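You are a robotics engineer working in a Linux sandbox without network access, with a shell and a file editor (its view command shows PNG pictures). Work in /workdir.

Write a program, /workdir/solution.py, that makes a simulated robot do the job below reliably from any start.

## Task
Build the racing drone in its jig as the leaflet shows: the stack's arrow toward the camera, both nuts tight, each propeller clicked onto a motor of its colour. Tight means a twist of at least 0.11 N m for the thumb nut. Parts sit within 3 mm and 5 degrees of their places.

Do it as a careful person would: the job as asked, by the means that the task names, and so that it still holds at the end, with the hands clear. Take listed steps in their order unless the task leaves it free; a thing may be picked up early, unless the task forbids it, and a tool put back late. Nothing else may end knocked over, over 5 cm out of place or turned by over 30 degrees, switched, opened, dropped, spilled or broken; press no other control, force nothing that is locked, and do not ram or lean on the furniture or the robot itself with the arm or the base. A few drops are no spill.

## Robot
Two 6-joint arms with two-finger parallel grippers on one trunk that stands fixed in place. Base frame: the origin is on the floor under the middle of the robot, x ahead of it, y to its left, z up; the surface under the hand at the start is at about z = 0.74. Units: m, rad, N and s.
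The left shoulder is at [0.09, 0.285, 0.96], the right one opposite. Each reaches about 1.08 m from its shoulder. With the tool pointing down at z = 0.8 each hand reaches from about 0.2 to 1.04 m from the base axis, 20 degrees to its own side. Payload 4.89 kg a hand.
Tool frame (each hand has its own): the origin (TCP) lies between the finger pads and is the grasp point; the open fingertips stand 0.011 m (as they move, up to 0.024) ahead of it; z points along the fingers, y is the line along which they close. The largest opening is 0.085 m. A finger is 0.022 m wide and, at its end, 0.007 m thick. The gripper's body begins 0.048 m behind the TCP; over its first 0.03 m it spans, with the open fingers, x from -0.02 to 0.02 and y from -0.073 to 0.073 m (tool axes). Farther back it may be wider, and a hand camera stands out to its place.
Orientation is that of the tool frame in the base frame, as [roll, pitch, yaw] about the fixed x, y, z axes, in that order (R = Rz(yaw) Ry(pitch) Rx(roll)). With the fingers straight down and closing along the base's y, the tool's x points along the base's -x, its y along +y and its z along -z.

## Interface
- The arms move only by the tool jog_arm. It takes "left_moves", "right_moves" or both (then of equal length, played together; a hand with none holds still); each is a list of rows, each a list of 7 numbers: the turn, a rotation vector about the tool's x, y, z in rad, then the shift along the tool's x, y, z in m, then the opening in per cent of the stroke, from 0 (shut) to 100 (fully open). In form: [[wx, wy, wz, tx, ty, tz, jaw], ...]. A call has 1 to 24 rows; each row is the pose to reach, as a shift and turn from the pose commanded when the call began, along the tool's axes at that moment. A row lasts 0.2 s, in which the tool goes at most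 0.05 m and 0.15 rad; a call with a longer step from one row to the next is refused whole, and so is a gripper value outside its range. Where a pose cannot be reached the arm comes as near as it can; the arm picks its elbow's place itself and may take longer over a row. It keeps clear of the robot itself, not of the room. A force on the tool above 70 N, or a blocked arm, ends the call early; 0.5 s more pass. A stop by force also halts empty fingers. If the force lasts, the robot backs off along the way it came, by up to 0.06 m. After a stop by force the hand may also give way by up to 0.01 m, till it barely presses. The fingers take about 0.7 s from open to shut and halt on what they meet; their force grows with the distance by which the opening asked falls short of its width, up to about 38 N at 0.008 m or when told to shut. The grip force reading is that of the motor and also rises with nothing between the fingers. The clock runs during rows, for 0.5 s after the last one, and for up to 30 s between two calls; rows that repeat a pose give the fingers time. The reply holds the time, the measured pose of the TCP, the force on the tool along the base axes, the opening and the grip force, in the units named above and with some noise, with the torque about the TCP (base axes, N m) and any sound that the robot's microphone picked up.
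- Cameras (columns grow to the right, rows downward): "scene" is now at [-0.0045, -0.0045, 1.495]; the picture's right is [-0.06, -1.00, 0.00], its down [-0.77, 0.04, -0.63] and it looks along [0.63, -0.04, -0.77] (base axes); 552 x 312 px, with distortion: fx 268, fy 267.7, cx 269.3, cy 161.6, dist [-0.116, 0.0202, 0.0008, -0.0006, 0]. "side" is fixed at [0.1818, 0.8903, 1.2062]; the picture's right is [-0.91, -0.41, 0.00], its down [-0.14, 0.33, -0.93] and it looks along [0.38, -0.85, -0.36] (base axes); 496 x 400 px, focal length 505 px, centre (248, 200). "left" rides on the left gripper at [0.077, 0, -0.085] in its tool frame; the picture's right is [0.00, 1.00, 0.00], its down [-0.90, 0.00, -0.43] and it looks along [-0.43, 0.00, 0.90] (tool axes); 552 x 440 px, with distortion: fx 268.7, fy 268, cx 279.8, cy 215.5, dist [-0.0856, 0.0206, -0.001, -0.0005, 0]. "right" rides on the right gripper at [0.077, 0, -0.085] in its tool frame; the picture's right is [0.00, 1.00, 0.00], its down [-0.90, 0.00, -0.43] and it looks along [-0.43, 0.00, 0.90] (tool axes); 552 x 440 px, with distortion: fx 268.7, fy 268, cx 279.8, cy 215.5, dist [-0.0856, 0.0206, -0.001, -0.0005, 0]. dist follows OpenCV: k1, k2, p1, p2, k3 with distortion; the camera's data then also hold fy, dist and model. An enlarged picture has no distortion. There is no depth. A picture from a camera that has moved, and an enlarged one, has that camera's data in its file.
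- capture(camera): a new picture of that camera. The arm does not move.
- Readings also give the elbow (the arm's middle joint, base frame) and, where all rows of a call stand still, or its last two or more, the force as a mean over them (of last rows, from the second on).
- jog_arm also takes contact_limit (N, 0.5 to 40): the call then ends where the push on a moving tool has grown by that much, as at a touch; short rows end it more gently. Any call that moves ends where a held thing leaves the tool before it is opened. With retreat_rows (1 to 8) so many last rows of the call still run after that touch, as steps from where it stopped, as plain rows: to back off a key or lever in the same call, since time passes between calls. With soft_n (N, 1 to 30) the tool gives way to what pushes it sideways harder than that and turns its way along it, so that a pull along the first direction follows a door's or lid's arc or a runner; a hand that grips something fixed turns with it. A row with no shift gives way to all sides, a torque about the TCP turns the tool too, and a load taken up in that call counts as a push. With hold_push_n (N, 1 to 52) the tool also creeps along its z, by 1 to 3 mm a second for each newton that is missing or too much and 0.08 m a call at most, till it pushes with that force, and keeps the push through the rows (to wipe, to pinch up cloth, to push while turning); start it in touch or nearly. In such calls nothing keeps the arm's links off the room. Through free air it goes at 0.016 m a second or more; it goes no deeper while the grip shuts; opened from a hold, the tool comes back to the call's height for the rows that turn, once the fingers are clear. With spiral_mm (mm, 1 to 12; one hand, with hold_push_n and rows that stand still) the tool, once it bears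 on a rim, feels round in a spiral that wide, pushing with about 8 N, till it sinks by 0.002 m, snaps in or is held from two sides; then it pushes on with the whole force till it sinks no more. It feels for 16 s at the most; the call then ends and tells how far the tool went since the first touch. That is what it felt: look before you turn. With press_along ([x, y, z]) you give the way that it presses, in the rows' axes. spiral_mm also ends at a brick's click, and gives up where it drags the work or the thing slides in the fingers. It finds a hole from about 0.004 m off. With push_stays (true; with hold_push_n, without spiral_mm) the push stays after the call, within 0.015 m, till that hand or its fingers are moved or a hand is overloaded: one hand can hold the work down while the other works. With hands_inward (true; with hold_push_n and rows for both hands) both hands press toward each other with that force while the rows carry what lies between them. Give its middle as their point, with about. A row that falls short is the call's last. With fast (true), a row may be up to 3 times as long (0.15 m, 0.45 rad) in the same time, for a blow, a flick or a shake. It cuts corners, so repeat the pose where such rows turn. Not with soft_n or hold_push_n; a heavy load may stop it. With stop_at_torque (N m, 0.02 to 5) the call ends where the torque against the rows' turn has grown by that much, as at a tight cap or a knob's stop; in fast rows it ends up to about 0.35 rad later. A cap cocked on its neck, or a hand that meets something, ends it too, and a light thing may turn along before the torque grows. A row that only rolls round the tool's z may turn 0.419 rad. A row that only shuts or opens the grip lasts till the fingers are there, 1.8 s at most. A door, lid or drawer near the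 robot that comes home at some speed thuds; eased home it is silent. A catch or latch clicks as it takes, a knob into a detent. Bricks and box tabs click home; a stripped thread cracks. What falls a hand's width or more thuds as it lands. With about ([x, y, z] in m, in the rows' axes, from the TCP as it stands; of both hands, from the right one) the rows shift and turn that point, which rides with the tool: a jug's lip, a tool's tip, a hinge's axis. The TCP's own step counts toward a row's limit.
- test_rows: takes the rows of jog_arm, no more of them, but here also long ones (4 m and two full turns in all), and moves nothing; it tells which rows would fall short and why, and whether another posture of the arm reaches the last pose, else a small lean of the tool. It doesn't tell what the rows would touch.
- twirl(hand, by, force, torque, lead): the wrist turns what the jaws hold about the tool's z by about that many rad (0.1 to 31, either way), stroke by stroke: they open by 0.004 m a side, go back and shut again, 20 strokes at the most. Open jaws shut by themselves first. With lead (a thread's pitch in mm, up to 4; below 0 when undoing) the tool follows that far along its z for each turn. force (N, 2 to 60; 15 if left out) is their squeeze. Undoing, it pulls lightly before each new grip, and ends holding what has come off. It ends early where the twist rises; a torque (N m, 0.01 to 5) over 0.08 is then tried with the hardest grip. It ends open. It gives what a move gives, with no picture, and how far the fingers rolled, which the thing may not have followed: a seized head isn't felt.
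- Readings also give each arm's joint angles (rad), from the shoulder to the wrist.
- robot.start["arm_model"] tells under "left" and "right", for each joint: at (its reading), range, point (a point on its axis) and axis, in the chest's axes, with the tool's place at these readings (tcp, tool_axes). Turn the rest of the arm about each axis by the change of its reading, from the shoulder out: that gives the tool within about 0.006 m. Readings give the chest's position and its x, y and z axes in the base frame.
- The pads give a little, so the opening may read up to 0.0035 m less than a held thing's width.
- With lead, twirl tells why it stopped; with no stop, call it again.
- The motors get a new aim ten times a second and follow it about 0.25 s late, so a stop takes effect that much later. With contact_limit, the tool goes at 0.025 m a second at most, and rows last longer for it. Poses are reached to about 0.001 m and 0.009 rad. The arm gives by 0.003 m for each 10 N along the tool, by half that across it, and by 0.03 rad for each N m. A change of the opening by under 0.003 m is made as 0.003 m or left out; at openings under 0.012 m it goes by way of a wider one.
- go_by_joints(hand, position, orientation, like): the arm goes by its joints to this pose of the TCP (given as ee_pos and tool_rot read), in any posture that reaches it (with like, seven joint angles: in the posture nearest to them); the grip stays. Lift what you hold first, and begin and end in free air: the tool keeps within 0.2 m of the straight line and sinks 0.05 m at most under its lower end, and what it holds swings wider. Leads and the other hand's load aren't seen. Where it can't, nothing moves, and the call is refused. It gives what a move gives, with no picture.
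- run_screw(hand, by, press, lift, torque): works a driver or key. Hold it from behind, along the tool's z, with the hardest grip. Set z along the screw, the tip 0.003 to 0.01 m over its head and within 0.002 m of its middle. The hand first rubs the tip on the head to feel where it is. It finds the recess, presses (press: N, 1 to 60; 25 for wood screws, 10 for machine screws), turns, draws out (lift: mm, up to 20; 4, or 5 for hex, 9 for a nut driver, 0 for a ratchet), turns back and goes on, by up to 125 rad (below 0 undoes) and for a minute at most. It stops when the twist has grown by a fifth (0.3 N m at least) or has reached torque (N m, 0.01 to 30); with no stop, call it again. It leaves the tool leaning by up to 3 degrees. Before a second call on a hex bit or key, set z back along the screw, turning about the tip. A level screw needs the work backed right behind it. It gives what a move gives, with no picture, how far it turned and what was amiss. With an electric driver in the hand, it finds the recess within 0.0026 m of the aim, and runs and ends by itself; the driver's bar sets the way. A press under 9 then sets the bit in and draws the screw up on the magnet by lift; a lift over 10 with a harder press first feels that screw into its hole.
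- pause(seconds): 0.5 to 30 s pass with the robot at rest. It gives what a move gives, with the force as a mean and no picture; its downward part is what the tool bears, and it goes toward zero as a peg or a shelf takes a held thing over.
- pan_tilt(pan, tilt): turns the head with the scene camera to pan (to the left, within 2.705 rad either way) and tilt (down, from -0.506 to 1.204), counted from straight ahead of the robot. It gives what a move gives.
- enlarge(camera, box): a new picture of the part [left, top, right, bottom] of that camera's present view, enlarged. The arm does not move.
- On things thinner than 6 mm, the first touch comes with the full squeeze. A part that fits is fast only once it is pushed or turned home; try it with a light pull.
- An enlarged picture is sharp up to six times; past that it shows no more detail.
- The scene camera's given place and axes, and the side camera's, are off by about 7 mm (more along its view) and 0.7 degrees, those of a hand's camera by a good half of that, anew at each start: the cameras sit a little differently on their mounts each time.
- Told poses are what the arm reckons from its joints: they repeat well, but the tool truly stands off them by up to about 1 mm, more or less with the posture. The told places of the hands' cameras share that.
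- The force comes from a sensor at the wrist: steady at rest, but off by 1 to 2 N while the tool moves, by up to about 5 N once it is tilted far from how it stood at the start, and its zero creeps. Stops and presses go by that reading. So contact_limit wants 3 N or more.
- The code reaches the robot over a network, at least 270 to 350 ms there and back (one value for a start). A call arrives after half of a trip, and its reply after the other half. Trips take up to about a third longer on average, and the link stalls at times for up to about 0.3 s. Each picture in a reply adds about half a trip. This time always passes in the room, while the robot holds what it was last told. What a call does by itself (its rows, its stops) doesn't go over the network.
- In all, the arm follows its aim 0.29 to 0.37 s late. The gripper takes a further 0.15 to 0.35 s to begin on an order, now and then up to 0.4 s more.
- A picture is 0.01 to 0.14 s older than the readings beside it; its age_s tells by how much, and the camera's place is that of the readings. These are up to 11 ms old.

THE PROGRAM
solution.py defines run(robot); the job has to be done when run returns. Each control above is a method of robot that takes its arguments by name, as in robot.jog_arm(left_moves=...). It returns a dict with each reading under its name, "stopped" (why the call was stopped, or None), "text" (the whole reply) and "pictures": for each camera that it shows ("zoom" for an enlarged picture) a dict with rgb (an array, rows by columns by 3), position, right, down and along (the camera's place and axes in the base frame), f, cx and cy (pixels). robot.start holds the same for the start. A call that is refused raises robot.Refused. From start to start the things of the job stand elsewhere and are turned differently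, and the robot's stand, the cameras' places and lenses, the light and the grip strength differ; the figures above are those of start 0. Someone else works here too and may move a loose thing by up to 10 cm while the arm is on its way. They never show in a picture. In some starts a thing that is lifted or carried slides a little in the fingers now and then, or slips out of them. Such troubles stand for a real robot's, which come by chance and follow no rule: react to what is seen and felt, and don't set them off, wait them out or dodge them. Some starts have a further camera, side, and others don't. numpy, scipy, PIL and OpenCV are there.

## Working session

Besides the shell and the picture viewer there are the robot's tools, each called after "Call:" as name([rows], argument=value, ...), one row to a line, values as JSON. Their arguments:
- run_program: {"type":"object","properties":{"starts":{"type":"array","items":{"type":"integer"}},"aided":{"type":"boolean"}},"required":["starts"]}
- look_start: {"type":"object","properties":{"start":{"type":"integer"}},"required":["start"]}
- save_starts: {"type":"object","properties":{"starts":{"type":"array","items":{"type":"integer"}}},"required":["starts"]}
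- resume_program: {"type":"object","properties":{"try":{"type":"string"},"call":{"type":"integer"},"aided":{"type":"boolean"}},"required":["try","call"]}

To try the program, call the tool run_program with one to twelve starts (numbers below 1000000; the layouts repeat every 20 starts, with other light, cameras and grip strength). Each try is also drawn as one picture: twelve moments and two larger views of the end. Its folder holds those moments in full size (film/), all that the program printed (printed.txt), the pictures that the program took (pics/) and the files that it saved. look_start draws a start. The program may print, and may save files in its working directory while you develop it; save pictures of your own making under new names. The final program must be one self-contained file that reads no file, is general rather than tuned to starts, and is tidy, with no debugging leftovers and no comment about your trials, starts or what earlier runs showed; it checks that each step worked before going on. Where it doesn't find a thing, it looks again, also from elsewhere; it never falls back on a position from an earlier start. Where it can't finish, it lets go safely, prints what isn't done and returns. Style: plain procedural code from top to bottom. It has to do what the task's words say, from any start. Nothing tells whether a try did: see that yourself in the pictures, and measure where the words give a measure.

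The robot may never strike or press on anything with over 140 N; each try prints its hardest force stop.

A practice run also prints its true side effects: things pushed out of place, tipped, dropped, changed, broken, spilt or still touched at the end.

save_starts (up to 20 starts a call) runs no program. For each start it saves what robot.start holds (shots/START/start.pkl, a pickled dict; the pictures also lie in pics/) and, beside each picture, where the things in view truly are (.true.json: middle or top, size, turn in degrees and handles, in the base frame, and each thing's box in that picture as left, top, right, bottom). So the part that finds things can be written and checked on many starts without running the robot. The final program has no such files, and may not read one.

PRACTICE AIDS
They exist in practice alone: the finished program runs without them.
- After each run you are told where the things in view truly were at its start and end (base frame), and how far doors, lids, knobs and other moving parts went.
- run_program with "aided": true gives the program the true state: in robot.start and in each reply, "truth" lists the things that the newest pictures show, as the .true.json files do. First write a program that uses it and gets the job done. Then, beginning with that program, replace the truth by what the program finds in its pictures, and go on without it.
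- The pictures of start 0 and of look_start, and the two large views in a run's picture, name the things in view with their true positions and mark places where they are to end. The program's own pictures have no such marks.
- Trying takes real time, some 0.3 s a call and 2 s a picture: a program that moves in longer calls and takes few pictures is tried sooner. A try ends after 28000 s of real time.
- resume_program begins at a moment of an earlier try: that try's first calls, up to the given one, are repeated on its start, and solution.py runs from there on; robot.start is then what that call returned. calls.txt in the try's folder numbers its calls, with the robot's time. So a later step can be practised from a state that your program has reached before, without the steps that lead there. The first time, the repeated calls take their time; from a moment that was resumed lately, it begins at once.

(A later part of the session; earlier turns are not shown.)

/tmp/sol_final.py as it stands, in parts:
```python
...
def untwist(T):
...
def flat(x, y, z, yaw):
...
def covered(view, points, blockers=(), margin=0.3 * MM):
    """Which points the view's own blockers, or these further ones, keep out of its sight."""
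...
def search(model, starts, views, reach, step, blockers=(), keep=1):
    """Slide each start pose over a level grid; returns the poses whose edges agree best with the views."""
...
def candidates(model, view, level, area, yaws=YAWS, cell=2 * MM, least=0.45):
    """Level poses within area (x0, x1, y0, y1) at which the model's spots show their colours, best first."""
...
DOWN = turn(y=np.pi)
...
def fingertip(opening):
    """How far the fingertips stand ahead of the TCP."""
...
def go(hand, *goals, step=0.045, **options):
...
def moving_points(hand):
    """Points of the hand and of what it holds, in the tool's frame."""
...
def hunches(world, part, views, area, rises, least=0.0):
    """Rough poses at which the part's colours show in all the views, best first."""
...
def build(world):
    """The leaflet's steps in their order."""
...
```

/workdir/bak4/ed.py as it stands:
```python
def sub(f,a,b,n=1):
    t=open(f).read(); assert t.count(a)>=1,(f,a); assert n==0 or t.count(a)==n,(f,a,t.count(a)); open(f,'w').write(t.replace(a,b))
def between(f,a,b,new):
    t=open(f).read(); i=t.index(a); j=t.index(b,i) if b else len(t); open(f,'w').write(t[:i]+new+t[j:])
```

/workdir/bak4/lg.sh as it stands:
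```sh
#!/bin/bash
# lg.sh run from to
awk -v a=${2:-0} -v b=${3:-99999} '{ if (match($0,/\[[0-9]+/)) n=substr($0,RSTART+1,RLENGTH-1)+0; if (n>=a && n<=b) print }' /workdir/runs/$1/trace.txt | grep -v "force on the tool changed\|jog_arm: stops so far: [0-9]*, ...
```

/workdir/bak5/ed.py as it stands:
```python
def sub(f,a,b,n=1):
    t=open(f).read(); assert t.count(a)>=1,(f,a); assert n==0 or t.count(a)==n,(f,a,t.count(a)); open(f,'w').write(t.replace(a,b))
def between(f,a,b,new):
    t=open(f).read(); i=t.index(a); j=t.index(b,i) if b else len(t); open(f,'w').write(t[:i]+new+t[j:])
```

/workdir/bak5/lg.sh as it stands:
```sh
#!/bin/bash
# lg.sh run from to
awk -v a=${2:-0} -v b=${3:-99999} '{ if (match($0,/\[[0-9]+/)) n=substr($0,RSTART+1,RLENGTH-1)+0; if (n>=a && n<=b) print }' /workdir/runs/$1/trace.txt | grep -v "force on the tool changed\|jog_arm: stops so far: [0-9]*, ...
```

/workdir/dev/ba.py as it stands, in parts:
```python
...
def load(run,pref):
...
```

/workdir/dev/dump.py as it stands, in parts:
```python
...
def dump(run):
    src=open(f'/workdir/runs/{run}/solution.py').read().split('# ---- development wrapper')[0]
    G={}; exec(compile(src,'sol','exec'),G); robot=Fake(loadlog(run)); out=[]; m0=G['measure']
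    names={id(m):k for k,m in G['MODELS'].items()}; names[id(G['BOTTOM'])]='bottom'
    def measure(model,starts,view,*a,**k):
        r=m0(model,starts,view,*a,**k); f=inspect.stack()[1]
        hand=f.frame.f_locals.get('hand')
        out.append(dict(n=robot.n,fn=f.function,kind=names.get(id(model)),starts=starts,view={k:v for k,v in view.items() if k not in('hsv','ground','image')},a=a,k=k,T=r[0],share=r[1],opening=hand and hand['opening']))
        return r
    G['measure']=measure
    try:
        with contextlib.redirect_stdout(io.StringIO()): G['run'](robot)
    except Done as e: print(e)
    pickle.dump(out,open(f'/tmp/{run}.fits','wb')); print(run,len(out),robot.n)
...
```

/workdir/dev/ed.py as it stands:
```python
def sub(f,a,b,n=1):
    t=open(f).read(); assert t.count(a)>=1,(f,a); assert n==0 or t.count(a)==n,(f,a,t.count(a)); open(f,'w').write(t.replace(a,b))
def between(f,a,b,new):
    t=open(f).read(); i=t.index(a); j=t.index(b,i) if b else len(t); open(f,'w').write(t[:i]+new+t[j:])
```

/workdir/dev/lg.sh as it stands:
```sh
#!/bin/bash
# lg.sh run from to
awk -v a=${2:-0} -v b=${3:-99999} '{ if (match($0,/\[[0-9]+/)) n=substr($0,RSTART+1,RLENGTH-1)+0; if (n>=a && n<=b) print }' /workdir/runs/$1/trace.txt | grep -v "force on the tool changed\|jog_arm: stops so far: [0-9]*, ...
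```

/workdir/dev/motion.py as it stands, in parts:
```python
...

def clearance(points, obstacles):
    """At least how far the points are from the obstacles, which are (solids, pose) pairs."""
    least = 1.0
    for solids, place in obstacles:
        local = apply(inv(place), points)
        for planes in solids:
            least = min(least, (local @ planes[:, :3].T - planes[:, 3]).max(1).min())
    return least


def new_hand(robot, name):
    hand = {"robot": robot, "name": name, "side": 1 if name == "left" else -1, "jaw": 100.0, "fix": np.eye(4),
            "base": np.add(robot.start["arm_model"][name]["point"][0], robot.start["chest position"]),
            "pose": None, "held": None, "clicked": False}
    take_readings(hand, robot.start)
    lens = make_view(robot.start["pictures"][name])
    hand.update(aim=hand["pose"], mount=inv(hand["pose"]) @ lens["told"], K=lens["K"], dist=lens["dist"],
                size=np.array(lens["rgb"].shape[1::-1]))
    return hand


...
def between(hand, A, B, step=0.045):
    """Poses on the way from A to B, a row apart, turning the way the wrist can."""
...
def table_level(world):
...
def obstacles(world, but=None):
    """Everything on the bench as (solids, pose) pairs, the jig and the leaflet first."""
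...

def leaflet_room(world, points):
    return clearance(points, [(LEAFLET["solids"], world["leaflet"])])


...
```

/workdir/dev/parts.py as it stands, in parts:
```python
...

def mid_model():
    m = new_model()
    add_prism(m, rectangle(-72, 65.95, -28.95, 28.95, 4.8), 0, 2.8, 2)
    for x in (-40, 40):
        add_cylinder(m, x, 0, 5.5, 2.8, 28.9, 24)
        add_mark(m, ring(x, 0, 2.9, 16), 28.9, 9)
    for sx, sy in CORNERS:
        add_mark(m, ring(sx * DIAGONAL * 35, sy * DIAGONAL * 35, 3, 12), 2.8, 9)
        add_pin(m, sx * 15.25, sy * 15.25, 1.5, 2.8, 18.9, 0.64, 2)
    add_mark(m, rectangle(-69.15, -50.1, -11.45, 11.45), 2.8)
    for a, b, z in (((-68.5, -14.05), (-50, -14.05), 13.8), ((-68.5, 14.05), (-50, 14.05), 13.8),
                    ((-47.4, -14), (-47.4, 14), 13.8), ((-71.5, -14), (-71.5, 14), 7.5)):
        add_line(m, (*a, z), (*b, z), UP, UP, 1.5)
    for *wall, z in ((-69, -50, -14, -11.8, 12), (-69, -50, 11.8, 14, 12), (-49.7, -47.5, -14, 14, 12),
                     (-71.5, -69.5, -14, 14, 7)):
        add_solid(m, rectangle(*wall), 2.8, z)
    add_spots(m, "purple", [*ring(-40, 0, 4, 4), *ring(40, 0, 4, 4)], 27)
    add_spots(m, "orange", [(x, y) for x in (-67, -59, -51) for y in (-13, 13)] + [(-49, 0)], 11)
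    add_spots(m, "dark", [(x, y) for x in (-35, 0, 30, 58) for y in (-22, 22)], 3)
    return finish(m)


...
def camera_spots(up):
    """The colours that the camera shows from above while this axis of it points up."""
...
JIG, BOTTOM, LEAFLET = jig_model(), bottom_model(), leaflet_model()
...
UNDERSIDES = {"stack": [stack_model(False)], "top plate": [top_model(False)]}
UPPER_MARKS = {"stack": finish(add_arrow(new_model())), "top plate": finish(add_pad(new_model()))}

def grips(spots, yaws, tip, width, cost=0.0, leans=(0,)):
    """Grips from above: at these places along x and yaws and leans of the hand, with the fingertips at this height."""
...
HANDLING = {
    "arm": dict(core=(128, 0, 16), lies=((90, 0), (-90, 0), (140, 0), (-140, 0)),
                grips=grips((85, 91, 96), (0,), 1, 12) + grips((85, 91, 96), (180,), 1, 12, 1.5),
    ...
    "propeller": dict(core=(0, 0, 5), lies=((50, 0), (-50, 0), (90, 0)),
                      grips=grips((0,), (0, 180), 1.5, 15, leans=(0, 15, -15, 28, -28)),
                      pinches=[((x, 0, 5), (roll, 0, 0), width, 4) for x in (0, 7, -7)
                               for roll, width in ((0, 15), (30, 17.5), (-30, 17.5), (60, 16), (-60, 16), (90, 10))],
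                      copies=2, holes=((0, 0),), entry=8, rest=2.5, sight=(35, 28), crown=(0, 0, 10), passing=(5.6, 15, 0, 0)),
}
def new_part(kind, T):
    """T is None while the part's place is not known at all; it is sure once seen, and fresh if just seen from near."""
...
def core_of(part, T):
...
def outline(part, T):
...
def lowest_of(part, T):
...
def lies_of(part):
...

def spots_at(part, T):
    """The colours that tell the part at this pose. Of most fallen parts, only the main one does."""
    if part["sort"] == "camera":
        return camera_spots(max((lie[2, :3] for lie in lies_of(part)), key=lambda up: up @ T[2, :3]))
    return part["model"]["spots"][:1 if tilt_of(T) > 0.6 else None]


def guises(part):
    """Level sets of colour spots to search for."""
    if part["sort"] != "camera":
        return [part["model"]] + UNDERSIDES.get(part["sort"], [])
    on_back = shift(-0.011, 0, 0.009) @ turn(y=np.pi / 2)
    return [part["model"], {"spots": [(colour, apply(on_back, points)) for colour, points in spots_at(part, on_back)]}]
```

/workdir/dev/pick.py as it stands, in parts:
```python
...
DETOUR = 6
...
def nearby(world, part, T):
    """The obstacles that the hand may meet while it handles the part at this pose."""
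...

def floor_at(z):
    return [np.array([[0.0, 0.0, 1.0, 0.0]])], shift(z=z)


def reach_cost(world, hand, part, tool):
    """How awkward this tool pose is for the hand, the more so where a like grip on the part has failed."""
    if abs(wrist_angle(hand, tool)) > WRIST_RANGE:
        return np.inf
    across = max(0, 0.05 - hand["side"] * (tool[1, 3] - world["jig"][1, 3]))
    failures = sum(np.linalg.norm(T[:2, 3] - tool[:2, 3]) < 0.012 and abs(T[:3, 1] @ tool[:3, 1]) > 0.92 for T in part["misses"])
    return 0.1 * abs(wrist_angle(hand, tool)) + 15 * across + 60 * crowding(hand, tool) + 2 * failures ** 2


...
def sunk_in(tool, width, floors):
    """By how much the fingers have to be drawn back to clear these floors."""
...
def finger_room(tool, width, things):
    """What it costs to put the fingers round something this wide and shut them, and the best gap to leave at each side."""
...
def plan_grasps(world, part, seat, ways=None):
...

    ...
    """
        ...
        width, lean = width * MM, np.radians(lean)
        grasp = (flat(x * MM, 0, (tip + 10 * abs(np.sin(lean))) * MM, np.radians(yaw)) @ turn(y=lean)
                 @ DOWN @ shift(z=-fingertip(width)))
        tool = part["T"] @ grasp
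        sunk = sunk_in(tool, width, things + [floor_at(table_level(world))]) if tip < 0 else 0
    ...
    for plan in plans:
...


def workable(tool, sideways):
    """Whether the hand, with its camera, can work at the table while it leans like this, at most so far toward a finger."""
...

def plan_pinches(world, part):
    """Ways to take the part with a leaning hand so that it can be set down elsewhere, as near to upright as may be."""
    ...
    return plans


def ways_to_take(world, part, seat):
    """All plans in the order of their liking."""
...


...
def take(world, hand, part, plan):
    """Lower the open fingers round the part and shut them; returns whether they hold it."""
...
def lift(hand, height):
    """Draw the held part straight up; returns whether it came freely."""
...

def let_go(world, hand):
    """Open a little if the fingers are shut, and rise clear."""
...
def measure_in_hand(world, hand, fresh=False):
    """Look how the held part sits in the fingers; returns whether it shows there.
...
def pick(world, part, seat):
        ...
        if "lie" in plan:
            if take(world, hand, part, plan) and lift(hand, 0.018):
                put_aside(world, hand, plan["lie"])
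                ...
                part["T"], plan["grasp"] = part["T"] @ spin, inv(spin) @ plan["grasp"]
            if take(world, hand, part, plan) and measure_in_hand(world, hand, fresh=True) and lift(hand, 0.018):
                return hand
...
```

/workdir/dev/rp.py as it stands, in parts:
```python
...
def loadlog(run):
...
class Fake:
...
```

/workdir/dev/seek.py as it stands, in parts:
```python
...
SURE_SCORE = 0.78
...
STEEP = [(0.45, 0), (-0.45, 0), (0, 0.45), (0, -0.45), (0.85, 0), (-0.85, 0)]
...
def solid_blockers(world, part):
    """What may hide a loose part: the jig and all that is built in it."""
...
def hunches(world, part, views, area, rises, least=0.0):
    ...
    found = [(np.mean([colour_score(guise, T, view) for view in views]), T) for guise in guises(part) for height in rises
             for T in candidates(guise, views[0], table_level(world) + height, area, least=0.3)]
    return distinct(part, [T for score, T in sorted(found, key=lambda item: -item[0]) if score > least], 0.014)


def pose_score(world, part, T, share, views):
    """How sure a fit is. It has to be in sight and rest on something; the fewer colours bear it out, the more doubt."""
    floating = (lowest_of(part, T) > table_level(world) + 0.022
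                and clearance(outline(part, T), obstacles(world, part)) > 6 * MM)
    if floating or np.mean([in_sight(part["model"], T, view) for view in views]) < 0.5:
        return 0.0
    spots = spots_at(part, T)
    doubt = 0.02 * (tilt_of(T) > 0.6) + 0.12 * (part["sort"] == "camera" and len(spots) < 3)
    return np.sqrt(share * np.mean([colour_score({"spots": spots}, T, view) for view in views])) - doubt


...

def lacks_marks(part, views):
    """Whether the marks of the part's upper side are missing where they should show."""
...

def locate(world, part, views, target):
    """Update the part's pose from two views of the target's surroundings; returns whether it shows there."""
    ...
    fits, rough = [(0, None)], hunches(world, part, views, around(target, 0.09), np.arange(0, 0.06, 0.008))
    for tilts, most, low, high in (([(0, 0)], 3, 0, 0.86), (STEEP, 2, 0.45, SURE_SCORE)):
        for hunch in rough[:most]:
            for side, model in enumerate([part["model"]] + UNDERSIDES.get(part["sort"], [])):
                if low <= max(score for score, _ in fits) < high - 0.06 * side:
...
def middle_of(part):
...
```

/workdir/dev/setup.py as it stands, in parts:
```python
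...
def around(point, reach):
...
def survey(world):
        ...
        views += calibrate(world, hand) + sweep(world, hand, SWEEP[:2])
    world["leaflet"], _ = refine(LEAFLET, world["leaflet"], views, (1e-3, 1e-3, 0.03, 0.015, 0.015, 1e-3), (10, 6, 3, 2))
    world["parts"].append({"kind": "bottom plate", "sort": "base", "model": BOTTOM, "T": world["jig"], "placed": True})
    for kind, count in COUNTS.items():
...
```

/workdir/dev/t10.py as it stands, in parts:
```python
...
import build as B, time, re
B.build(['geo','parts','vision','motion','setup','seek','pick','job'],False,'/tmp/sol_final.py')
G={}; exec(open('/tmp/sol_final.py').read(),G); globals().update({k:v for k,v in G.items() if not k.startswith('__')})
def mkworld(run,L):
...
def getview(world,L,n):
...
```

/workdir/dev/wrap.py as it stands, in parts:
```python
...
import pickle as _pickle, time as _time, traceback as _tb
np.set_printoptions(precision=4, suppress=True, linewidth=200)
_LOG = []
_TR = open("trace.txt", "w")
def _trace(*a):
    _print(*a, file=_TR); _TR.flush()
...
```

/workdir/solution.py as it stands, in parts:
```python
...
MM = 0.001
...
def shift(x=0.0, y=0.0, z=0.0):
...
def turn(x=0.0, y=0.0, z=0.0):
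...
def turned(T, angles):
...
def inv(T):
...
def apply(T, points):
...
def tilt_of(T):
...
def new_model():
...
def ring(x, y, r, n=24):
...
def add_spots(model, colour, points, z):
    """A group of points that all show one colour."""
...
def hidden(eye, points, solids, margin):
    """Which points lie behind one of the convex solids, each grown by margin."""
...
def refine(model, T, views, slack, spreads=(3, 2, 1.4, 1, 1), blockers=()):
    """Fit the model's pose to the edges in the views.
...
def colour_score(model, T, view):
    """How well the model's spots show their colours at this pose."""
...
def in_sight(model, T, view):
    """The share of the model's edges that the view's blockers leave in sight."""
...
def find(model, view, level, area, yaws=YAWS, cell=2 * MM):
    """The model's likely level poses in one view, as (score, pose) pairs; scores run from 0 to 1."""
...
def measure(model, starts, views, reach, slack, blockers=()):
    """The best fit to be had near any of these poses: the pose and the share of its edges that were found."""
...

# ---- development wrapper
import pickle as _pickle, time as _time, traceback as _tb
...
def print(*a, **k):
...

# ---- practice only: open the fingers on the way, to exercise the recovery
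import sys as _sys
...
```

```bash
cd /workdir/dev; ./lg.sh 019_start67 318 592 150 | grep -v RESYNC | awk 'NR<=60'; cat /tmp/bash_jobs.1000/600d1015253c/stdout | tail -n +22
```

```text
[318 800s] DROPPED top plate sight_seat [ 0.0788 -0.0857 0.0666]
[325 808s] locate top plate [0.92, 0.92, 0.92, 0.92] [ 0.3189 0.0962 0.6067 0.5898 -0.1759 0.7466]
[325 808s] marks 1.0
[326 808s] take top plate right cost 8.5 gap 0.005 [ 0. -0. 0. -0. 0. 0.022] [ 0.5937 -0.1818 0.7684]
[328 820s] touched 1.6 [-0.1 0. 0.4]
[330 822s] in hand [0.88, 0.52, 0.88] 0.88 [-0.7 -0.1 -2.9 -1. 1.5 -0.5] open 0.032
[333 827s] in hand [0.74, 0.74, 0.74] 0.74 [ 0.5 2.1 -1.1 0. 0.2 -0. ] open 0.032
[334 827s] anchor mid plate 0.78 [-0.1 -0.2 7.1 -0.6 0.4 -0. ]
[334 827s] anchor bottom plate 0.74 [-0. -0. 6.2 0.1 -0.6 0. ]
[337 833s] in hand [0.73, 0.73, 0.73] 0.73 [-0.6 1.9 0.2 0. 0.1 0.2] open 0.032
[337 833s] miss [[-0.05, -0.63, 1.22], [-0.05, -0.64, 0.9]] tilt 0.004
[338 835s] miss [[0.05, -0.63, 0.22], [0.05, -0.64, -0.1]] tilt 0.004
[339] jog_arm: stopped in row 1 (right hand): the held thing left the tool
[339 836s] SLIPPED top plate [ 0.478 -0.0356 0.83 ] 0.0
[339 836s] miss [[0.29, 0.43, -0.15], [0.29, 0.5, 0.26]] tilt 0.005
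[348 854s] locate top plate [0.61, 0.63, 0.63, 0.65] [ 0.267 -0.008 1.5963 0.5291 -0.0754 0.7466]
[352 888s] locate top plate [0.41, 0.41, 0.42, 0.42] [-0.2053 -0.1397 1.9462 0.5487 -0.0696 0.7623]
[356 909s] locate top plate [0.52, 0.53, 0.53, 0.57] [-0.1991 0.184 1.5324 0.5289 0.0093 0.7477]
[360 944s] locate top plate [0.35, 0.37, 0.41, 0.44] [-0.1348 0.3413 3.0104 0.4934 -0.041 0.7568]
[366 966s] locate top plate [0.52, 0.55, 0.56, 0.62] [-0.1806 -0.1457 -1.2889 0.5577 -0.0687 0.7407]
[370 1002s] locate top plate [0.58, 0.62, 0.66, 0.67] [ 0.0529 -0.0069 0.0008 0.4784 -0.0436 0.7571]
[374 1037s] locate top plate [0.36, 0.36, 0.38, 0.4] [ 0.3017 0.0749 -2.0962 0.533 -0.0037 0.7602]
[380 1061s] locate top plate [0.47, 0.47, 0.47, 0.47] [ 0.1417 -0.1309 -1.5678 0.5223 0.007 0.7851]
[386 1100s] locate top plate [0.58, 0.6, 0.63, 0.65] [ 0.1351 -0.0664 1.2669 0.5579 0.0009 0.7433]
[390 1134s] locate top plate [0.6, 0.61, 0.62, 0.68] [-0.2247 -0.56 1.5416 0.5389 -0.0765 0.7343]
[394 1170s] locate top plate [0.29, 0.33, 0.34, 0.44] [-0.0253 -0.2356 -2.9072 0.4593 0.0061 0.7485]
[400 1193s] locate top plate [0.47, 0.53, 0.53, 0.63] [-0.0862 0.1841 2.3086 0.5599 -0.0774 0.7497]
[404 1227s] locate top plate [0.56, 0.6, 0.62, 0.68] [ 0.6747 -0.0455 -0.0558 0.4687 -0.0266 0.7475]
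[410 1265s] locate top plate [0.59, 0.6, 0.67, 0.67] [ 0.2848 -0.6397 -2.2923 0.4361 -0.0607 0.7483]
[416 1303s] locate top plate [0.5, 0.51, 0.56, 0.56] [-0.6432 0.0908 -3.0439 0.5196 -0.0287 0.7508]
[423 1351s] locate top plate [0.18, 0.19, 0.21, 0.23] [ 0.0454 -0.2541 -3.1294 0.7574 0.2477 0.747 ]
[428 1380s] locate top plate [0.17, 0.17, 0.18, 0.29] [-0.0251 0.3778 -2.9204 0.7583 0.2239 0.7831]
[434 1406s] locate top plate [0.38, 0.39, 0.43, 0.45] [0.1656 0.1876 2.3334 0.4454 0.0289 0.7465]
[438 1442s] locate top plate [0.65, 0.65, 0.66, 0.79] [-0.2984 0.1298 -0.071 0.466 -0.0307 0.7465]
[438 1442s] marks 0.2857142857142857
[439 1442s] take top plate left cost 29.5 gap 0.005 [ 0. -0. 0. -0.01 0. 0.019] [ 0.456 -0.0202 0.7726]
[441 1476s] touched 33.4 [ 0.8 -1. 2.5]
[448 1484s] locate top plate [0.47, 0.48, 0.51, 0.53] [-0.1191 0.3381 -3.0984 0.4807 -0.0253 0.7628]
[452 1520s] locate top plate [0.49, 0.49, 0.51, 0.55] [-0.2022 0.0419 -3.1213 0.5159 -0.0198 0.7516]
[456 1555s] locate top plate [0.58, 0.64, 0.65, 0.71] [-0.1453 -0.3972 1.5578 0.5322 -0.0686 0.7391]
[456 1555s] marks 0.25
[458 1590s] take top plate right cost 29.0 gap 0.005 [ 0. -0. 0. -0. 0. 0.019] [ 0.5244 -0.0696 0.774 ]
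[460 1597s] touched 19.3 [ 1.4 1.6 -0.3]
[467 1608s] locate top plate [0.67, 0.69, 0.7, 0.7] [ 0.1931 0.2436 -1.4133 0.5439 -0.0681 0.7399]
[467 1608s] marks 0.2
[468 1608s] take top plate right cost 14.9 gap 0.005 [ 0. -0. 3.142 0. -0. 0.019] [ 0.5387 -0.0734 0.7769]
[470 1645s] touched 3.3 [0.1 0.8 0.1]
[471 1647s] missed 0.0
[479 1660s] locate top plate [0.7, 0.7, 0.7, 0.7] [ 0.0034 -0.0027 -3.1301 0.477 -0.0346 0.7895]
[483 1693s] locate top plate [0.65, 0.68, 0.69, 0.74] [-0.091 -0.3911 1.6134 0.5408 -0.0717 0.7404]
[483 1693s] marks 0.22142857142857142
[484 1693s] take top plate right cost 22.2 gap 0.002 [ 0. -0. 0. 0.038 0. 0.019] [ 0.5271 -0.0374 0.7816]
[486 1728s] touched 37.2 [0. 1.1 2.2]
[493 1738s] locate top plate [0.66, 0.66, 0.68, 0.68] [ 0.4038 -0.09 -1.4958 0.5393 -0.0764 0.7409]
[497 1774s] locate top plate [0.55, 0.56, 0.56, 0.6] [ 0.231 -0.0247 1.6122 0.532 -0.069 0.7464]
[501 1810s] locate top plate [0.71, 0.71, 0.71, 0.76] [-0.2225 0.2407 1.4303 0.5395 0.0024 0.7418]
[501 1810s] marks 0.10714285714285714
[503 1845s] take top plate left cost 5.2 gap 0.005 [ 0. -0. 3.142 0. -0. 0.019] [0.5349 0.0071 0.7777]
[505 1852s] touched 1.5 [ 1. -0.8 2.9]
[506 1854s] missed 0.0
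016_start41 0.93>0.93 0.92>0.92 0.89>0.89 0.93>0.93 0.94>0.94 0.89>0.89 3.7
016_start46 0.93>0.93 0.89>0.89 0.92>0.92 0.96>0.96 0.97>0.97 0.9>0.90 3.5
016_start49 0.95>0.95 0.92>0.93 0.9>0.90 0.94>0.94 0.95>0.95 0.9>0.90 3.2
016_start50 0.87>0.87 0.83>0.83 0.8>0.80 0.91>0.91 0.9>0.90 0.85>0.85 3.5
016_start51 0.9>0.90 0.88>0.88 0.9>0.90 0.93>0.93 0.95>0.95 0.92>0.92 3.6
016_start52 0.92>0.92 0.89>0.90 0.9>0.90 0.94>0.94 0.96>0.96 0.91>0.91 3.4
016_start54 0.88>0.89 0.88>0.89 0.9>0.90 0.92>0.92 0.95>0.95 0.91>0.91 3.2
016_start56 0.92>0.92 0.9>0.90 0.93>0.93 0.91>0.91 0.89>0.89 0.89>0.89 3.2
016_start57 0.85>0.86 0.85>0.85 0.88>0.88 0.91>0.91 0.93>0.94 0.88>0.88 3.3
016_start58 0.85>0.85 0.87>0.87 0.89>0.89 0.93>0.93 0.95>0.95 0.9>0.91 3.5
016_start59 0.93>0.93 0.92>0.92 0.91>0.91 0.94>0.94 0.96>0.96 0.9>0.91 3.5
019_start61 0.94>0.94 0.91>0.91 0.87>0.87 0.92>0.92 0.89>0.89 0.87>0.87 3.6
019_start62 0.91>0.91 0.85>0.85 0.81>0.81 0.89>0.89 0.9>0.90 0.84>0.84 3.7
019_start63 0.93>0.93 0.88>0.88 0.9>0.90 0.94>0.94 0.95>0.95 0.91>0.91 3.5
019_start64 0.92>0.92 0.89>0.89 0.9>0.90 0.93>0.93 0.96>0.96 0.89>0.90 3.4
019_start65 0.89>0.89 0.88>0.88 0.88>0.88 0.9>0.90 0.94>0.93 0.9>0.90 3.3
019_start66 0.91>0.92 0.91>0.91 0.91>0.91 0.94>0.94 0.95>0.95 0.91>0.92 3.4
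019_start67 0.89>0.89 0.9>0.90 0.88>0.88 0.9>0.90 0.91>0.91 0.89>0.89 3.2
019_start68 0.88>0.88 0.86>0.86 0.86>0.87 0.91>0.91 0.91>0.91 0.85>0.85 3.5
019_start70 0.93>0.93 0.88>0.89 0.82>0.82 0.33>0.87 0.32>0.87 0.83>0.83 0.51>0.74 0.86>0.87 3.4
019_start72 0.94>0.94 0.9>0.90 0.91>0.91 0.94>0.95 0.96>0.96 0.91>0.91 3.6
019_start73 0.92>0.92 0.84>0.85 0.89>0.89 0.94>0.94 0.97>0.97 0.89>0.89 3.2
019_start75 0.91>0.91 0.88>0.88 0.88>0.88 0.94>0.95 0.95>0.95 0.9>0.91 3.2
```

```bash
cd /workdir/dev; python3 - <<'EOF'
from ed import *
# leaflet: search before the fine fit
sub('setup.py','''    world["leaflet"], _ = refine(LEAFLET, world["leaflet"], views, (1e-3, 1e-3, 0.03, 0.015, 0.015, 1e-3), (10, 6, 3, 2))
''','''    world["leaflet"], _ = measure(LEAFLET, turned(world["leaflet"], np.radians((0, -1, 1, -2, 2))), views, 0.024,
                                  (1e-3, 1e-3, 0.03, 0.015, 0.015, 1e-3))
''')
# distances
between('motion.py','def clearance(points, obstacles):','def new_hand(','''def distances(points, obstacles):
    """At least how far each point is from the obstacles, which are (solids, pose) pairs."""
    least = np.ones(len(points))
    for solids, place in obstacles:
        local = apply(inv(place), points)
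        for planes in solids:
            least = np.minimum(least, (planes[:, :3] @ local.T - planes[:, 3:]).max(0))
    return least


def clearance(points, obstacles):
    return distances(points, obstacles).min()


''')
# inverted arm
sub('parts.py','lies=((90, 0), (-90, 0), (140, 0), (-140, 0)),','lies=((90, 0), (-90, 0), (140, 0), (-140, 0), (180, 0)),')
sub('parts.py','''def mid_model():''','''def arm_underside():
    """The colours of an arm that lies on its motor."""
    m = new_model()
    add_spots(m, "dark", ring(128, 0, 8, 8), 0)
    add_spots(m, "dark", [(x, 0) for x in range(16, 111, 10)], 0)
    for side in (-1, 1):
        add_spots(m, "not dark", [(x, side * y) for x, y in ((80, 13), (100, 13), (120, 22), (138, 21), (151, 6))], 0)
    return m["spots"]


def mid_model():''')
between('parts.py','def spots_at(part, T):',None,'''def spots_at(part, T):
    """The colours that tell the part at this pose. Of most fallen parts, only the main one does."""
    if part["sort"] == "camera":
        return camera_spots(max((lie[2, :3] for lie in lies_of(part)), key=lambda up: up @ T[2, :3]))
    if part["sort"] == "arm" and tilt_of(T) > 2.6:
        return arm_underside()
    return part["model"]["spots"][:1 if tilt_of(T) > 0.6 else None]


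def guises(part):
    """Level sets of colour spots to search for."""
    fallen = [{"spots": [(colour, apply(T, points)) for colour, points in spots_at(part, T)]}
              for T in DISGUISING_LIES.get(part["sort"], [])]
    return [part["model"]] + UNDERSIDES.get(part["sort"], []) + fallen
''')
sub('parts.py','''UPPER_MARKS = {''','''DISGUISING_LIES = {"camera": [shift(-0.011, 0, 0.009) @ turn(y=np.pi / 2)],
                   "arm": [shift(0.128, 0, 0.032) @ turn(y=-0.2) @ turn(x=np.pi) @ shift(x=-0.128)]}
UPPER_MARKS = {''')
# marks count as a colour; the place where it would land
sub('seek.py','''    return np.sqrt(share * np.mean([colour_score({"spots": spots}, T, view) for view in views])) - doubt
''','''    colours = np.mean([colour_score({"spots": spots}, T, view) for view in views])
    return np.sqrt(share * max(colours, marks_found(part, T, views) or 0)) - doubt
''')
between('seek.py','def lacks_marks(part, views):','def locate(','''def landing(world, part):
    """Where the part would be if it had dropped straight down from its last known pose."""
    things = obstacles(world, part) + [floor_at(table_level(world))]
    falls = (shift(z=-drop) @ part["T"] for drop in np.arange(0, 0.6, 2 * MM))
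    return next((T for T in falls if clearance(outline(part, T), things) < 0), part["T"])


''')
sub('seek.py','''def pose_score(world''','''def marks_found(part, T, views):
    """The share that shows of the marks on the part's upper side; None if it has none, or they are hidden."""
    marks = UPPER_MARKS.get(part["sort"])
    if marks is None or max(in_sight(marks, T, view) for view in views) < 0.5:
        return None
    return measure(marks, [T], views, 1.5 * MM, (1e-3, 1e-3, 0.01, MM, MM, MM))[1]


def lacks_marks(part, views):
    share = marks_found(part, part["T"], views)
    print("marks", share) if share is not None else 0  # dev
    return share is not None and share < 0.3


def pose_score(world''')
sub('seek.py','''    for tilts, most, low, high in (([(0, 0)], 3, 0, 0.86), (STEEP, 2, 0.45, SURE_SCORE)):
        for hunch in rough[:most]:
''','''    if part["T"] is not None and np.linalg.norm((middle_of(part) - target)[:2]) < 0.06:
        dropped = [landing(world, part)]
    else:
        dropped = []
    for tilts, tries, low, high in (([(0, 0)], rough[:1] + dropped + rough[1:3], 0, 0.86), (STEEP, rough[:2], 0.45, SURE_SCORE)):
        for hunch in tries:
''')
t=open('pick.py').read(); i=t.index('def floor_at(z):'); j=t.index('def reach_cost'); fl=t[i:j]; open('pick.py','w').write(t[:i]+t[j:])
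sub('motion.py','def leaflet_room(',fl+'def leaflet_room(')
EOF
cat > snap.py <<'EOF'
# snap.py RUN N... : the world as the run's own program had it when it made call N+1
from rp import *
import re
run=sys.argv[1]; ns=sorted(map(int,sys.argv[2:])); L=loadlog(run)
src=open(f'/workdir/runs/{run}/solution.py').read()
i=src.index('# ---- development wrapper'); j=src.find('# ---- practice only')
G={'print':lambda *a,**k:None}; exec(src[:i]+(src[j:] if j>0 else ''),G)
class Hook(Fake):
    def __getattr__(s,name):
        c=Fake.__getattr__(s,name)
        def call(**kw):
            if s.n in ns:
                f=sys._getframe()
                while f.f_code.co_name!='run': f=f.f_back
                w=f.f_locals['world']
                for h in w['hands'].values(): h['robot']=None
                pickle.dump((w,L[s.n][2].get('t')),open(f'snaps/{run}_{s.n}.pkl','wb')); print('saved',run,s.n,flush=True)
                for h in w['hands'].values(): h['robot']=s
                if s.n==ns[-1]: raise SystemExit
            return c(**kw)
        return call
G['run'](Hook(L))
EOF
mkdir -p snaps; (python3 snap.py 019_start61 148; python3 snap.py 019_start62 47; python3 snap.py 019_start67 341; python3 snap.py 019_start75 338) > /tmp/s1.txt 2>&1 &
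(python3 snap.py 019_start72 428 600;  python3 snap.py 019_start64 675) > /tmp/s2.txt 2>&1 &
sleep 240; cat /tmp/s1.txt /tmp/s2.txt
```

```text
saved 019_start61 148
saved 019_start62 47
```

```bash
cd /workdir/runs; python3 - <<'EOF'
import glob,re,numpy as np,collections
from scipy.spatial.transform import Rotation as R
C=collections.Counter()
for f in sorted(glob.glob('01[3-9]*/trace.txt')):
    ls=[l for l in open(f) if not re.match(r'\[\d+\]',l) and 'RESYNC' not in l]
    for i,l in enumerate(ls):
        m=re.search(r'take (\w+) propeller \w+ cost (\S+) gap \S+ \[(.*?)\] \[(.*?)\]',l)
        if m and float(m[2])<6:
            v=np.array(m[3].split(),float); p=np.array(m[4].split(),float)
            lean=round(np.degrees(np.arccos(min(1,R.from_rotvec(v[:3]).as_matrix()[2,2]))))
            nx=ls[i+1].split('] ',1)[1].split()[0]
            C[lean,nx]+=1
            if nx!='in': print(f[:12],l[:12],lean,p,ls[i+1][:60].strip(),'|',ls[i+2][:100].strip())
print(sorted(C.items()))
EOF
cat /tmp/s1.txt /tmp/s2.txt
```

```text
014_start19/ [438 952s] t 28 [0.5826 0.0392 0.7678] [440 959s] touched 4.1 [ 0.   1.1 -2.1] | [447 969s] locate blue propeller [0.92, 0.92, 0.92, 0.92] [ 0.0514 -0.0742 -1.416   0.5862  0.0283
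014_start19/ [451 978s] t 15 [0.5832 0.035  0.7673] [453 985s] touched 0.6 [-1.7  1.8 -1. ] | [456 988s] in hand [0.47, 0.55, 0.52] 0.47 [-0.2 -0.3  4.7  1.7  0.8 -0.1] open 0.0152
015_start0/t [51 124s] ta 0 [ 0.6208 -0.233   0.7859] [61 154s] met None [ 2.   2.   0.2 -0.2 -0.2  0.9] [ 0.8  0. | [63 157s] shut [-1.   1.1 -0.2 -0.1 -0.5  0. ] 0.0148 [ 2.2  0.9 -4.3]
015_start0/t [103 243s] t 0 [0.7186 0.1047 0.8099] [113 274s] met None [-2.8 -3.1  1.  -2.1 -0.7  0.4] [-2.8  2 | [115 277s] shut [-4.8 -3.1  1.1 -2.2 -0.1 -1.2] 0.0148 [-4.2  3.9  1. ]
015_start13/ [51 130s] ta 0 [ 0.3629 -0.4504  0.7859] [61 160s] met None [-1.2 -1.4  2.  -0.1 -1.   1.4] [ 3.7  3. | [63 163s] shut [-1.2 -1.3  2.  -0.2 -0.3  0. ] 0.0148 [ 5.   3.5 -2.6]
015_start13/ [104 250s] t 0 [ 0.5162 -0.0439  0.8099] [115 283s] met None [ 1.8  1.6  0.9 -0.7 -0.5  1.7] [-1.9 -0 | [117 286s] shut [ 1.8  1.7  0.6 -0.7 -0.7  0.2] 0.0148 [-1.9  0.2  1.1]
019_start64/ [561 1322s]  0 [0.4351 0.054  0.8099] [571 1354s] met None [-1.  -1.3  0.7 -0.4 -1.1  0.6] [-3.1 - | [573 1357s] shut [-1.  -1.4  0.7 -0.6 -0.1 -0.5] 0.0148 [-4.4 -1.2 -2. ]
019_start65/ [596 1390s]  0 [0.385  0.0033 0.8099] [607 1421s] met None [ 7.   2.6 -7.7  2.3  0.2  1.9] [-9.4 - | [609 1424s] shut [ 9.   2.3 -8.8  2.1  0.2  0.6] 0.0149 [-8.1 -4.1  0. ]
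019_start66/ [469 1022s]  0 [0.618  0.055  0.8099] [479 1053s] met None [ 2.   1.7  3.5 -1.2  0.5  0.6] [-3.1 | [481 1056s] shut [ 2.   1.6  3.6 -1.3  0.3 -0.7] 0.0147 [-1.   0.6  0. ]
019_start66/ [605 1360s]  0 [0.4346 0.0541 0.8099] [615 1394s] met stopped in row 10 (right hand): the force on | [617 1397s] shut [ 0.   1.9  3.2  0.4 -0.2 -0.3] 0.0147 [-2.6  1.5  0.1]
019_start73/ [466 961s] t 28 [ 0.2846 -0.4072  0.7836] [469 970s] missed 0.0 | [477 982s] locate red propeller [0.81, 0.9, 0.9, 0.9] [-0.0003  0.0011  0.4621  0.2816 -0.419   0.75
[((0, 'in'), 155), ((0, 'met'), 8), ((15, 'in'), 7), ((15, 'touched'), 1), ((28, 'in'), 1), ((28, 'missed'), 1), ((28, 'touched'), 1)]
saved 019_start61 148
saved 019_start62 47
```

```bash
cd /workdir/dev; python3 - <<'EOF'
from ed import *
sub('parts.py','''                      grips=grips((0,), (0, 180), 1.5, 15, leans=(0, 15, -15, 28, -28)),
                      pinches=[((x, 0, 5), (roll, 0, 0), width, 4) for x in (0, 7, -7)
                               for roll, width in ((0, 15), (30, 17.5), (-30, 17.5), (60, 16), (-60, 16), (90, 10))],
''','''                      grips=grips((0,), (0, 180), 1.5, 15) + grips((0,), (0, 180), 4, 15, leans=(15, -15, 28, -28)),
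                      pinches=[((0, 0, 5), (roll, 0, 0), width, 4)
                               for roll, width in ((0, 15), (30, 17.5), (-30, 17.5), (60, 16), (-60, 16), (90, 10))]
                      + [((x, 0, 5), (roll, 0, 0), 13.5, 4.5) for x in (40, -40) for roll in (0, 25, -25)],
''')
sub('pick.py','''        grasp = (flat(x * MM, 0, (tip + 10 * abs(np.sin(lean))) * MM, np.radians(yaw)) @ turn(y=lean)
                 @ DOWN @ shift(z=-fingertip(width)))
''','''        grasp = flat(x * MM, 0, tip * MM, np.radians(yaw)) @ turn(y=lean) @ DOWN @ shift(z=-fingertip(width))
''')
between('pick.py','def plan_pinches(world, part):','def ways_to_take','''def leaning_grasps(part):
    """The part's pinches that can be made where it lies: the tool's pose in its frame, width, depth and the best lie to end in."""
    for place, angles, width, depth in part["pinches"]:
        for side in turned(shift(*np.multiply(place, MM)) @ turn(*np.radians(angles)), (0, np.pi)):
            for lean in np.radians(np.arange(0, 360, 7.5)):
                grasp = side @ turn(y=lean) @ shift(z=depth * MM - fingertip(width * MM))
                lies = [lie for lie in lies_of(part) if workable(lie @ grasp, 0.66)]
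                if lies and workable(part["T"] @ grasp, 0.3):
                    yield grasp, width * MM, depth, min(lies, key=tilt_of)


def plan_pinches(world, part):
    """Ways to take the part with a leaning hand so that it can be set down elsewhere, as near to upright as may be.

    Where the fingers are cramped, they may take it with the edges of their pads.
    """
    things, floor, plans = nearby(world, part, part["T"]), floor_at(lowest_of(part, part["T"])), []
    for middle, width, depth, lie in leaning_grasps(part):
        for aside in (0, 7, -7):
            sunk = sunk_in(part["T"] @ middle @ shift(x=aside * MM), width, [floor])
            grasp = middle @ shift(aside * MM, 0, -sunk)
            tool = part["T"] @ grasp
            cramp, gap = finger_room(tool, width, things)
            cost = (DETOUR + 0.8 * cramp + 0.4 * sunk / MM + 0.1 * abs(aside) + 5 * tilt_of(lie)
                    + 2 + tool[2, 2] + (lie @ grasp)[2, 2])
            for name, hand in world["hands"].items():
                plans.append({"cost": cost + reach_cost(world, hand, part, tool), "hand": name, "grasp": grasp,
                              "width": width, "gap": gap, "tip": 2, "leeway": depth, "lie": lie})
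            if cramp < 2 and not aside:
                break
    return plans


''')
sub('pick.py','''def let_go(world, hand):''','''def draw_out(world, hand):
    """Lift the held part, first drawing it level from under what lies over it; returns whether it came freely."""
    body = apply(hand["pose"], np.vstack([moving_points(hand), apply(hand["in hand"], hand["held"]["model"]["edges"][:, :3])]))
    things = nearby(world, hand["held"], hand["pose"])
    least = np.minimum(distances(body, things), MM) - MM

    def scraping(way):
        path = np.vstack([np.linspace((0, 0, way[2]), way, 8), np.linspace(way, way + (0, 0, 0.045), 36)])
        return (distances((path[:, None] + body).reshape(-1, 3), things).reshape(len(path), -1) < least).sum()

    ways = [np.array([x, y, 2]) * MM for radius in (0, 15, 30, 50) for x, y in ring(0, 0, radius, 12 if radius else 1)]
    if scraping(ways[0]) > 2:
        way = min(ways, key=lambda way: scraping(way) + np.linalg.norm(way) / 0.01)
        print("draw out", hand["held"]["kind"], way, scraping(ways[0]), scraping(way))  # dev
        go(hand, shift(z=way[2]) @ hand["aim"], shift(*way) @ hand["aim"], step=4 * MM, contact_limit=5)
    return hand["held"] is not None and lift(hand, 0.018)


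def let_go(world, hand):''')
sub('pick.py','if take(world, hand, part, plan) and lift(hand, 0.018):','if take(world, hand, part, plan) and draw_out(world, hand):')
sub('pick.py','measure_in_hand(world, hand, fresh=True) and lift(hand, 0.018):','measure_in_hand(world, hand, fresh=True) and draw_out(world, hand):')
EOF
cat /tmp/s1.txt /tmp/s2.txt; ls snaps
cat > t18.py <<'EOF'
from t10 import *
def loadsnap(name):
    w,t=pickle.load(open(f'snaps/{name}.pkl','rb'))
    for p in w['parts'][1:]:
        keep={k:p[k] for k in ('T','sure','fresh','misses','upside down','fastened','placed')}
        p.update(new_part(p['kind'],None)); p.update(keep)
    return w
def lost(w): return [p for p in w['parts'][1:] if not p['sure']]
if __name__=='__main__':
  G['print']=print
  for snap,cases in (('019_start61_148',[(157,159),(191,193),(195,197)]),('019_start62_47',[(57,59),(71,73)]),('019_start67_341',[(346,348),(350,352)])):
    run=snap.rsplit('_',1)[0]
    try: loadsnap(snap)
    except FileNotFoundError: continue
    L=loadlog(run)
    for ns in cases:
        w=loadsnap(snap); p=lost(w)[-1]
        vs=[getview(w,L,n) for n in ns]; t=time.time()
        tg=(vs[0]['tool']@shift(0.03,-0.03))[:3,3]
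        hs=hunches(w,p,vs,around(tg,0.09),np.arange(0,0.06,0.008))
        print(snap,ns,p['kind'],'hunches',[(core_of(p,T).round(3).tolist(),[round(float(colour_score(g,T,vs[0])),2) for g in guises(p)]) for T in hs[:3]])
        print('   ',locate(w,p,vs,tg),untwist(p['T']).round(3),round(tilt_of(p['T']),2),round(time.time()-t),flush=True)
EOF
python3 t18.py
```

```text
saved 019_start61 148
saved 019_start62 47
019_start61_148.pkl
019_start62_47.pkl
019_start61_148 (157, 159) mid plate hunches []
    False [-0.003  0.001  1.637  0.435 -0.366  0.745] 0.0 0
019_start61_148 (191, 193) mid plate hunches []
    False [-0.003  0.001  1.637  0.435 -0.366  0.745] 0.0 0
019_start61_148 (195, 197) mid plate hunches []
    False [-0.003  0.001  1.637  0.435 -0.366  0.745] 0.0 0
019_start62_47 (57, 59) blue arm hunches [([0.442, -0.096, 0.756], [0.2, 0.85]), ([0.447, -0.1, 0.772], [0.25, 0.86]), ([0.538, -0.215, 0.772], [0.24, 0.78])]
    False [-0.    -0.    -2.354  0.561 -0.112  0.813] 0.0 69
019_start62_47 (71, 73) blue arm hunches [([0.524, -0.069, 0.756], [0.32, 0.93]), ([0.447, -0.095, 0.764], [0.22, 0.88]), ([0.43, -0.094, 0.756], [0.31, 0.8])]
    True [ 0.417 -2.987  0.006  0.56  -0.063  0.757] 3.02 51
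```

```bash
cd /workdir/dev; python3 - <<'EOF'
from ed import *
sub('t10.py',"""B.build(['geo','parts','vision','motion','setup','seek','pick','job'],False,'/tmp/sol_final.py')
G={}; exec(open('/tmp/sol_final.py').read(),G)""","""np.set_printoptions(precision=4, suppress=True, linewidth=200)
import os; _f=f'/tmp/sol_{os.getpid()}.py'
B.build(['geo','parts','vision','motion','setup','seek','pick','job'],True,_f)
G={}; exec(open(_f).read().split('# ---- development wrapper')[0],G); os.remove(_f)""")
sub('t18.py',"def lost(w): return [p for p in w['parts'][1:] if not p['sure']]","def lost(w): return sorted([p for p in w['parts'][1:] if not p['sure'] and p['T'] is not None],key=lambda p:p['T'][2,3])")
EOF
python3 t18.py; cat /tmp/s1.txt /tmp/s2.txt; ps aux | grep snap.py | head
```

```text
019_start61_148 (157, 159) red arm hunches [([0.404, -0.053, 0.756], [0.27, 0.68]), ([0.402, -0.041, 0.772], [0.28, 0.64]), ([0.49, -0.031, 0.756], [0.29, 0.7])]
locate red arm [0.64, 0.76, 0.76, 0.78] [ 1.1966 -2.8791  0.2071  0.478   0.0147  0.7462]
    True [ 1.197 -2.879  0.207  0.479  0.028  0.764] 3.01 123
019_start61_148 (191, 193) red arm hunches [([0.454, 0.062, 0.756], [0.46, 0.94]), ([0.547, 0.087, 0.756], [0.24, 0.81]), ([0.5, -0.028, 0.756], [0.29, 0.81])]
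locate red arm [0.7, 0.76, 0.77, 0.79] [2.8198 1.1543 0.1765 0.4782 0.0143 0.7463]
    True [2.82  1.154 0.176 0.468 0.008 0.764] 3.0 60
019_start61_148 (195, 197) red arm hunches [([0.461, 0.06, 0.764], [0.33, 0.93]), ([0.459, 0.054, 0.78], [0.31, 0.89]), ([0.505, -0.032, 0.764], [0.32, 0.74])]
locate red arm [0.67, 0.67, 0.67, 0.67] [-1.6372 -2.5173 -0.2022  0.5118 -0.0598  0.7549]
    False [ 0.001 -0.     2.352  0.489 -0.006  0.813] 0.0 178
019_start62_47 (57, 59) blue arm hunches [([0.442, -0.096, 0.756], [0.2, 0.85]), ([0.447, -0.1, 0.772], [0.25, 0.86]), ([0.538, -0.215, 0.772], [0.24, 0.78])]
locate blue arm [0.39, 0.39, 0.4, 0.4] [-0.3115 -2.9368 -0.6659  0.5603 -0.1194  0.7457]
    False [-0.    -0.    -2.354  0.561 -0.112  0.813] 0.0 72
019_start62_47 (71, 73) blue arm hunches [([0.524, -0.069, 0.756], [0.32, 0.93]), ([0.447, -0.095, 0.764], [0.22, 0.88]), ([0.43, -0.094, 0.756], [0.31, 0.8])]
locate blue arm [0.82, 0.82, 0.82, 0.82] [ 0.4169 -2.9874  0.0058  0.5603 -0.0627  0.7558]
    True [ 0.417 -2.987  0.006  0.56  -0.063  0.757] 3.02 57
Still running in the background as job /tmp/bash_jobs.1000/0ff60b00fc22 (pid 9986).
```

```bash
cd /workdir/dev; python3 - <<'EOF'
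from ed import *
sub('parts.py','tilt_of(T) > 2.6:','tilt_of(T) > 2.2:')
between('seek.py','def pose_score(','    spots = spots_at(part, T)','''def pose_score(world, part, T, share, views):
    """How sure a fit is. It has to be in sight and rest on something; the fewer colours bear it out, the more doubt."""
    floating = (lowest_of(part, T) > table_level(world) + 0.022
                and clearance(outline(part, T), obstacles(world, part)) > 6 * MM)
    buried = np.mean(distances(outline(part, T), solid_blockers(world, part)) < -2 * MM) > 0.15
    if floating or buried or np.mean([in_sight(part["model"], T, view) for view in views]) < 0.5:
        return 0.0
''')
sub('seek.py','''             for T in candidates(guise, views[0], table_level(world) + height, area, least=0.3)]''','''             for T in candidates(guise, views[0], table_level(world) + height, area, least=0.3)
             if not covered(views[0], core_of(part, T)[None])[0]]''')
EOF
cd ../runs; python3 - <<'EOF'
import glob,re,numpy as np
from scipy.spatial.transform import Rotation as R
for f in sorted(glob.glob('01[2-9]*/trace.txt')):
    for l in open(f):
        m=re.search(r'\[(\d+) .*locate (\w+) arm \[(.*?)\] \[(.*?)\]',l)
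        if m:
            v=np.array(m[4].split(),float); t=np.arccos(R.from_rotvec(v[:3]).as_matrix()[2,2]); s=float(m[3].split(',')[-1])
            if s>=0.7 and t>0.6: print(f[:12],m[1],m[2],s,round(t,2),v[3:])
EOF
cat /tmp/bash_jobs.1000/0ff60b00fc22/stdout | tail -n +16;  cat /tmp/s1.txt /tmp/s2.txt
```

```text
012_start0/t 1020 red 0.86 1.6 [0.4896 0.312  0.7459]
012_start0/t 1025 red 0.88 1.61 [0.4898 0.3119 0.7458]
012_start10/ 40 blue 0.88 1.6 [0.4556 0.1449 0.7454]
012_start10/ 45 blue 0.9 1.6 [0.4556 0.1448 0.7459]
012_start6/t 115 blue 0.81 1.58 [0.4293 0.2612 0.7491]
012_start6/t 120 blue 0.88 1.59 [0.4307 0.2617 0.7451]
014_start10/ 42 blue 0.84 1.6 [0.4665 0.0543 0.7456]
014_start10/ 47 blue 0.76 1.6 [0.4662 0.0545 0.7454]
014_start16/ 127 red 0.89 1.6 [0.69   0.189  0.7458]
014_start16/ 132 red 0.82 1.6 [0.6897 0.1891 0.7462]
014_start18/ 66 red 0.87 1.58 [0.4675 0.0679 0.758 ]
014_start18/ 72 red 0.83 1.6 [0.4673 0.0681 0.7577]
014_start18/ 84 red 0.89 1.64 [0.468  0.0683 0.7605]
014_start18/ 95 red 0.91 1.65 [0.4688 0.0679 0.7577]
014_start18/ 100 red 0.73 1.65 [0.4687 0.0682 0.76  ]
014_start18/ 116 red 0.84 1.59 [0.4054 0.1636 0.7462]
014_start18/ 121 red 0.83 1.63 [0.4052 0.1643 0.7475]
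014_start32/ 42 blue 0.9 1.97 [0.4031 0.1478 0.7484]
014_start32/ 47 blue 0.9 1.96 [0.4017 0.1492 0.7538]
014_start32/ 63 blue 0.87 1.6 [0.3399 0.2538 0.7468]
014_start32/ 68 blue 0.77 1.6 [0.3401 0.2539 0.7463]
016_start52/ 116 red 0.91 1.59 [ 0.3807 -0.0396  0.7646]
019_start63/ 120 red 0.88 1.58 [ 0.6103 -0.0628  0.7706]
019_start67/ 54 blue 0.78 1.6 [0.3718 0.1571 0.7462]
019_start67/ 75 blue 0.91 1.59 [0.4183 0.1256 0.7464]
019_start72/ 112 blue 0.78 1.6 [0.4955 0.0698 0.7484]
019_start72/ 128 blue 0.86 1.6 [0.4378 0.1569 0.7448]
019_start67_341 (346, 348) top plate hunches [([0.534, -0.075, 0.75], [0.71, 0.71]), ([0.542, -0.065, 0.758], [0.73, 0.73]), ([0.538, 0.009, 0.742], [0.7, 0.7])]
locate top plate [0.62, 0.62, 0.64, 0.69] [ 0.2661 -0.0121  1.5984  0.5291 -0.0753  0.7468]
    False [ 0.001 -0.005  0.009  0.477 -0.035  0.804] 0.01 90
019_start67_341 (350, 352) top plate hunches [([0.532, -0.054, 0.774], [0.74, 0.74]), ([0.48, -0.038, 0.766], [0.75, 0.75]), ([0.486, -0.002, 0.774], [0.8, 0.8])]
locate top plate [0.9, 0.91, 0.91, 0.91] [-0.0013 -0.0003  0.0046  0.4771 -0.0355  0.7897]
marks 1.0
    True [ 0.     0.     0.005  0.477 -0.036  0.79 ] 0.0 20
saved 019_start61 148
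saved 019_start62 47
saved 019_start67 341
saved 019_start72 428
saved 019_start72 600
agent    10009  0.0  0.0   4320  2636 ?        S    23:42   0:00 grep snap.py
saved 019_start61 148
saved 019_start62 47
saved 019_start67 341
saved 019_start72 428
saved 019_start72 600
```

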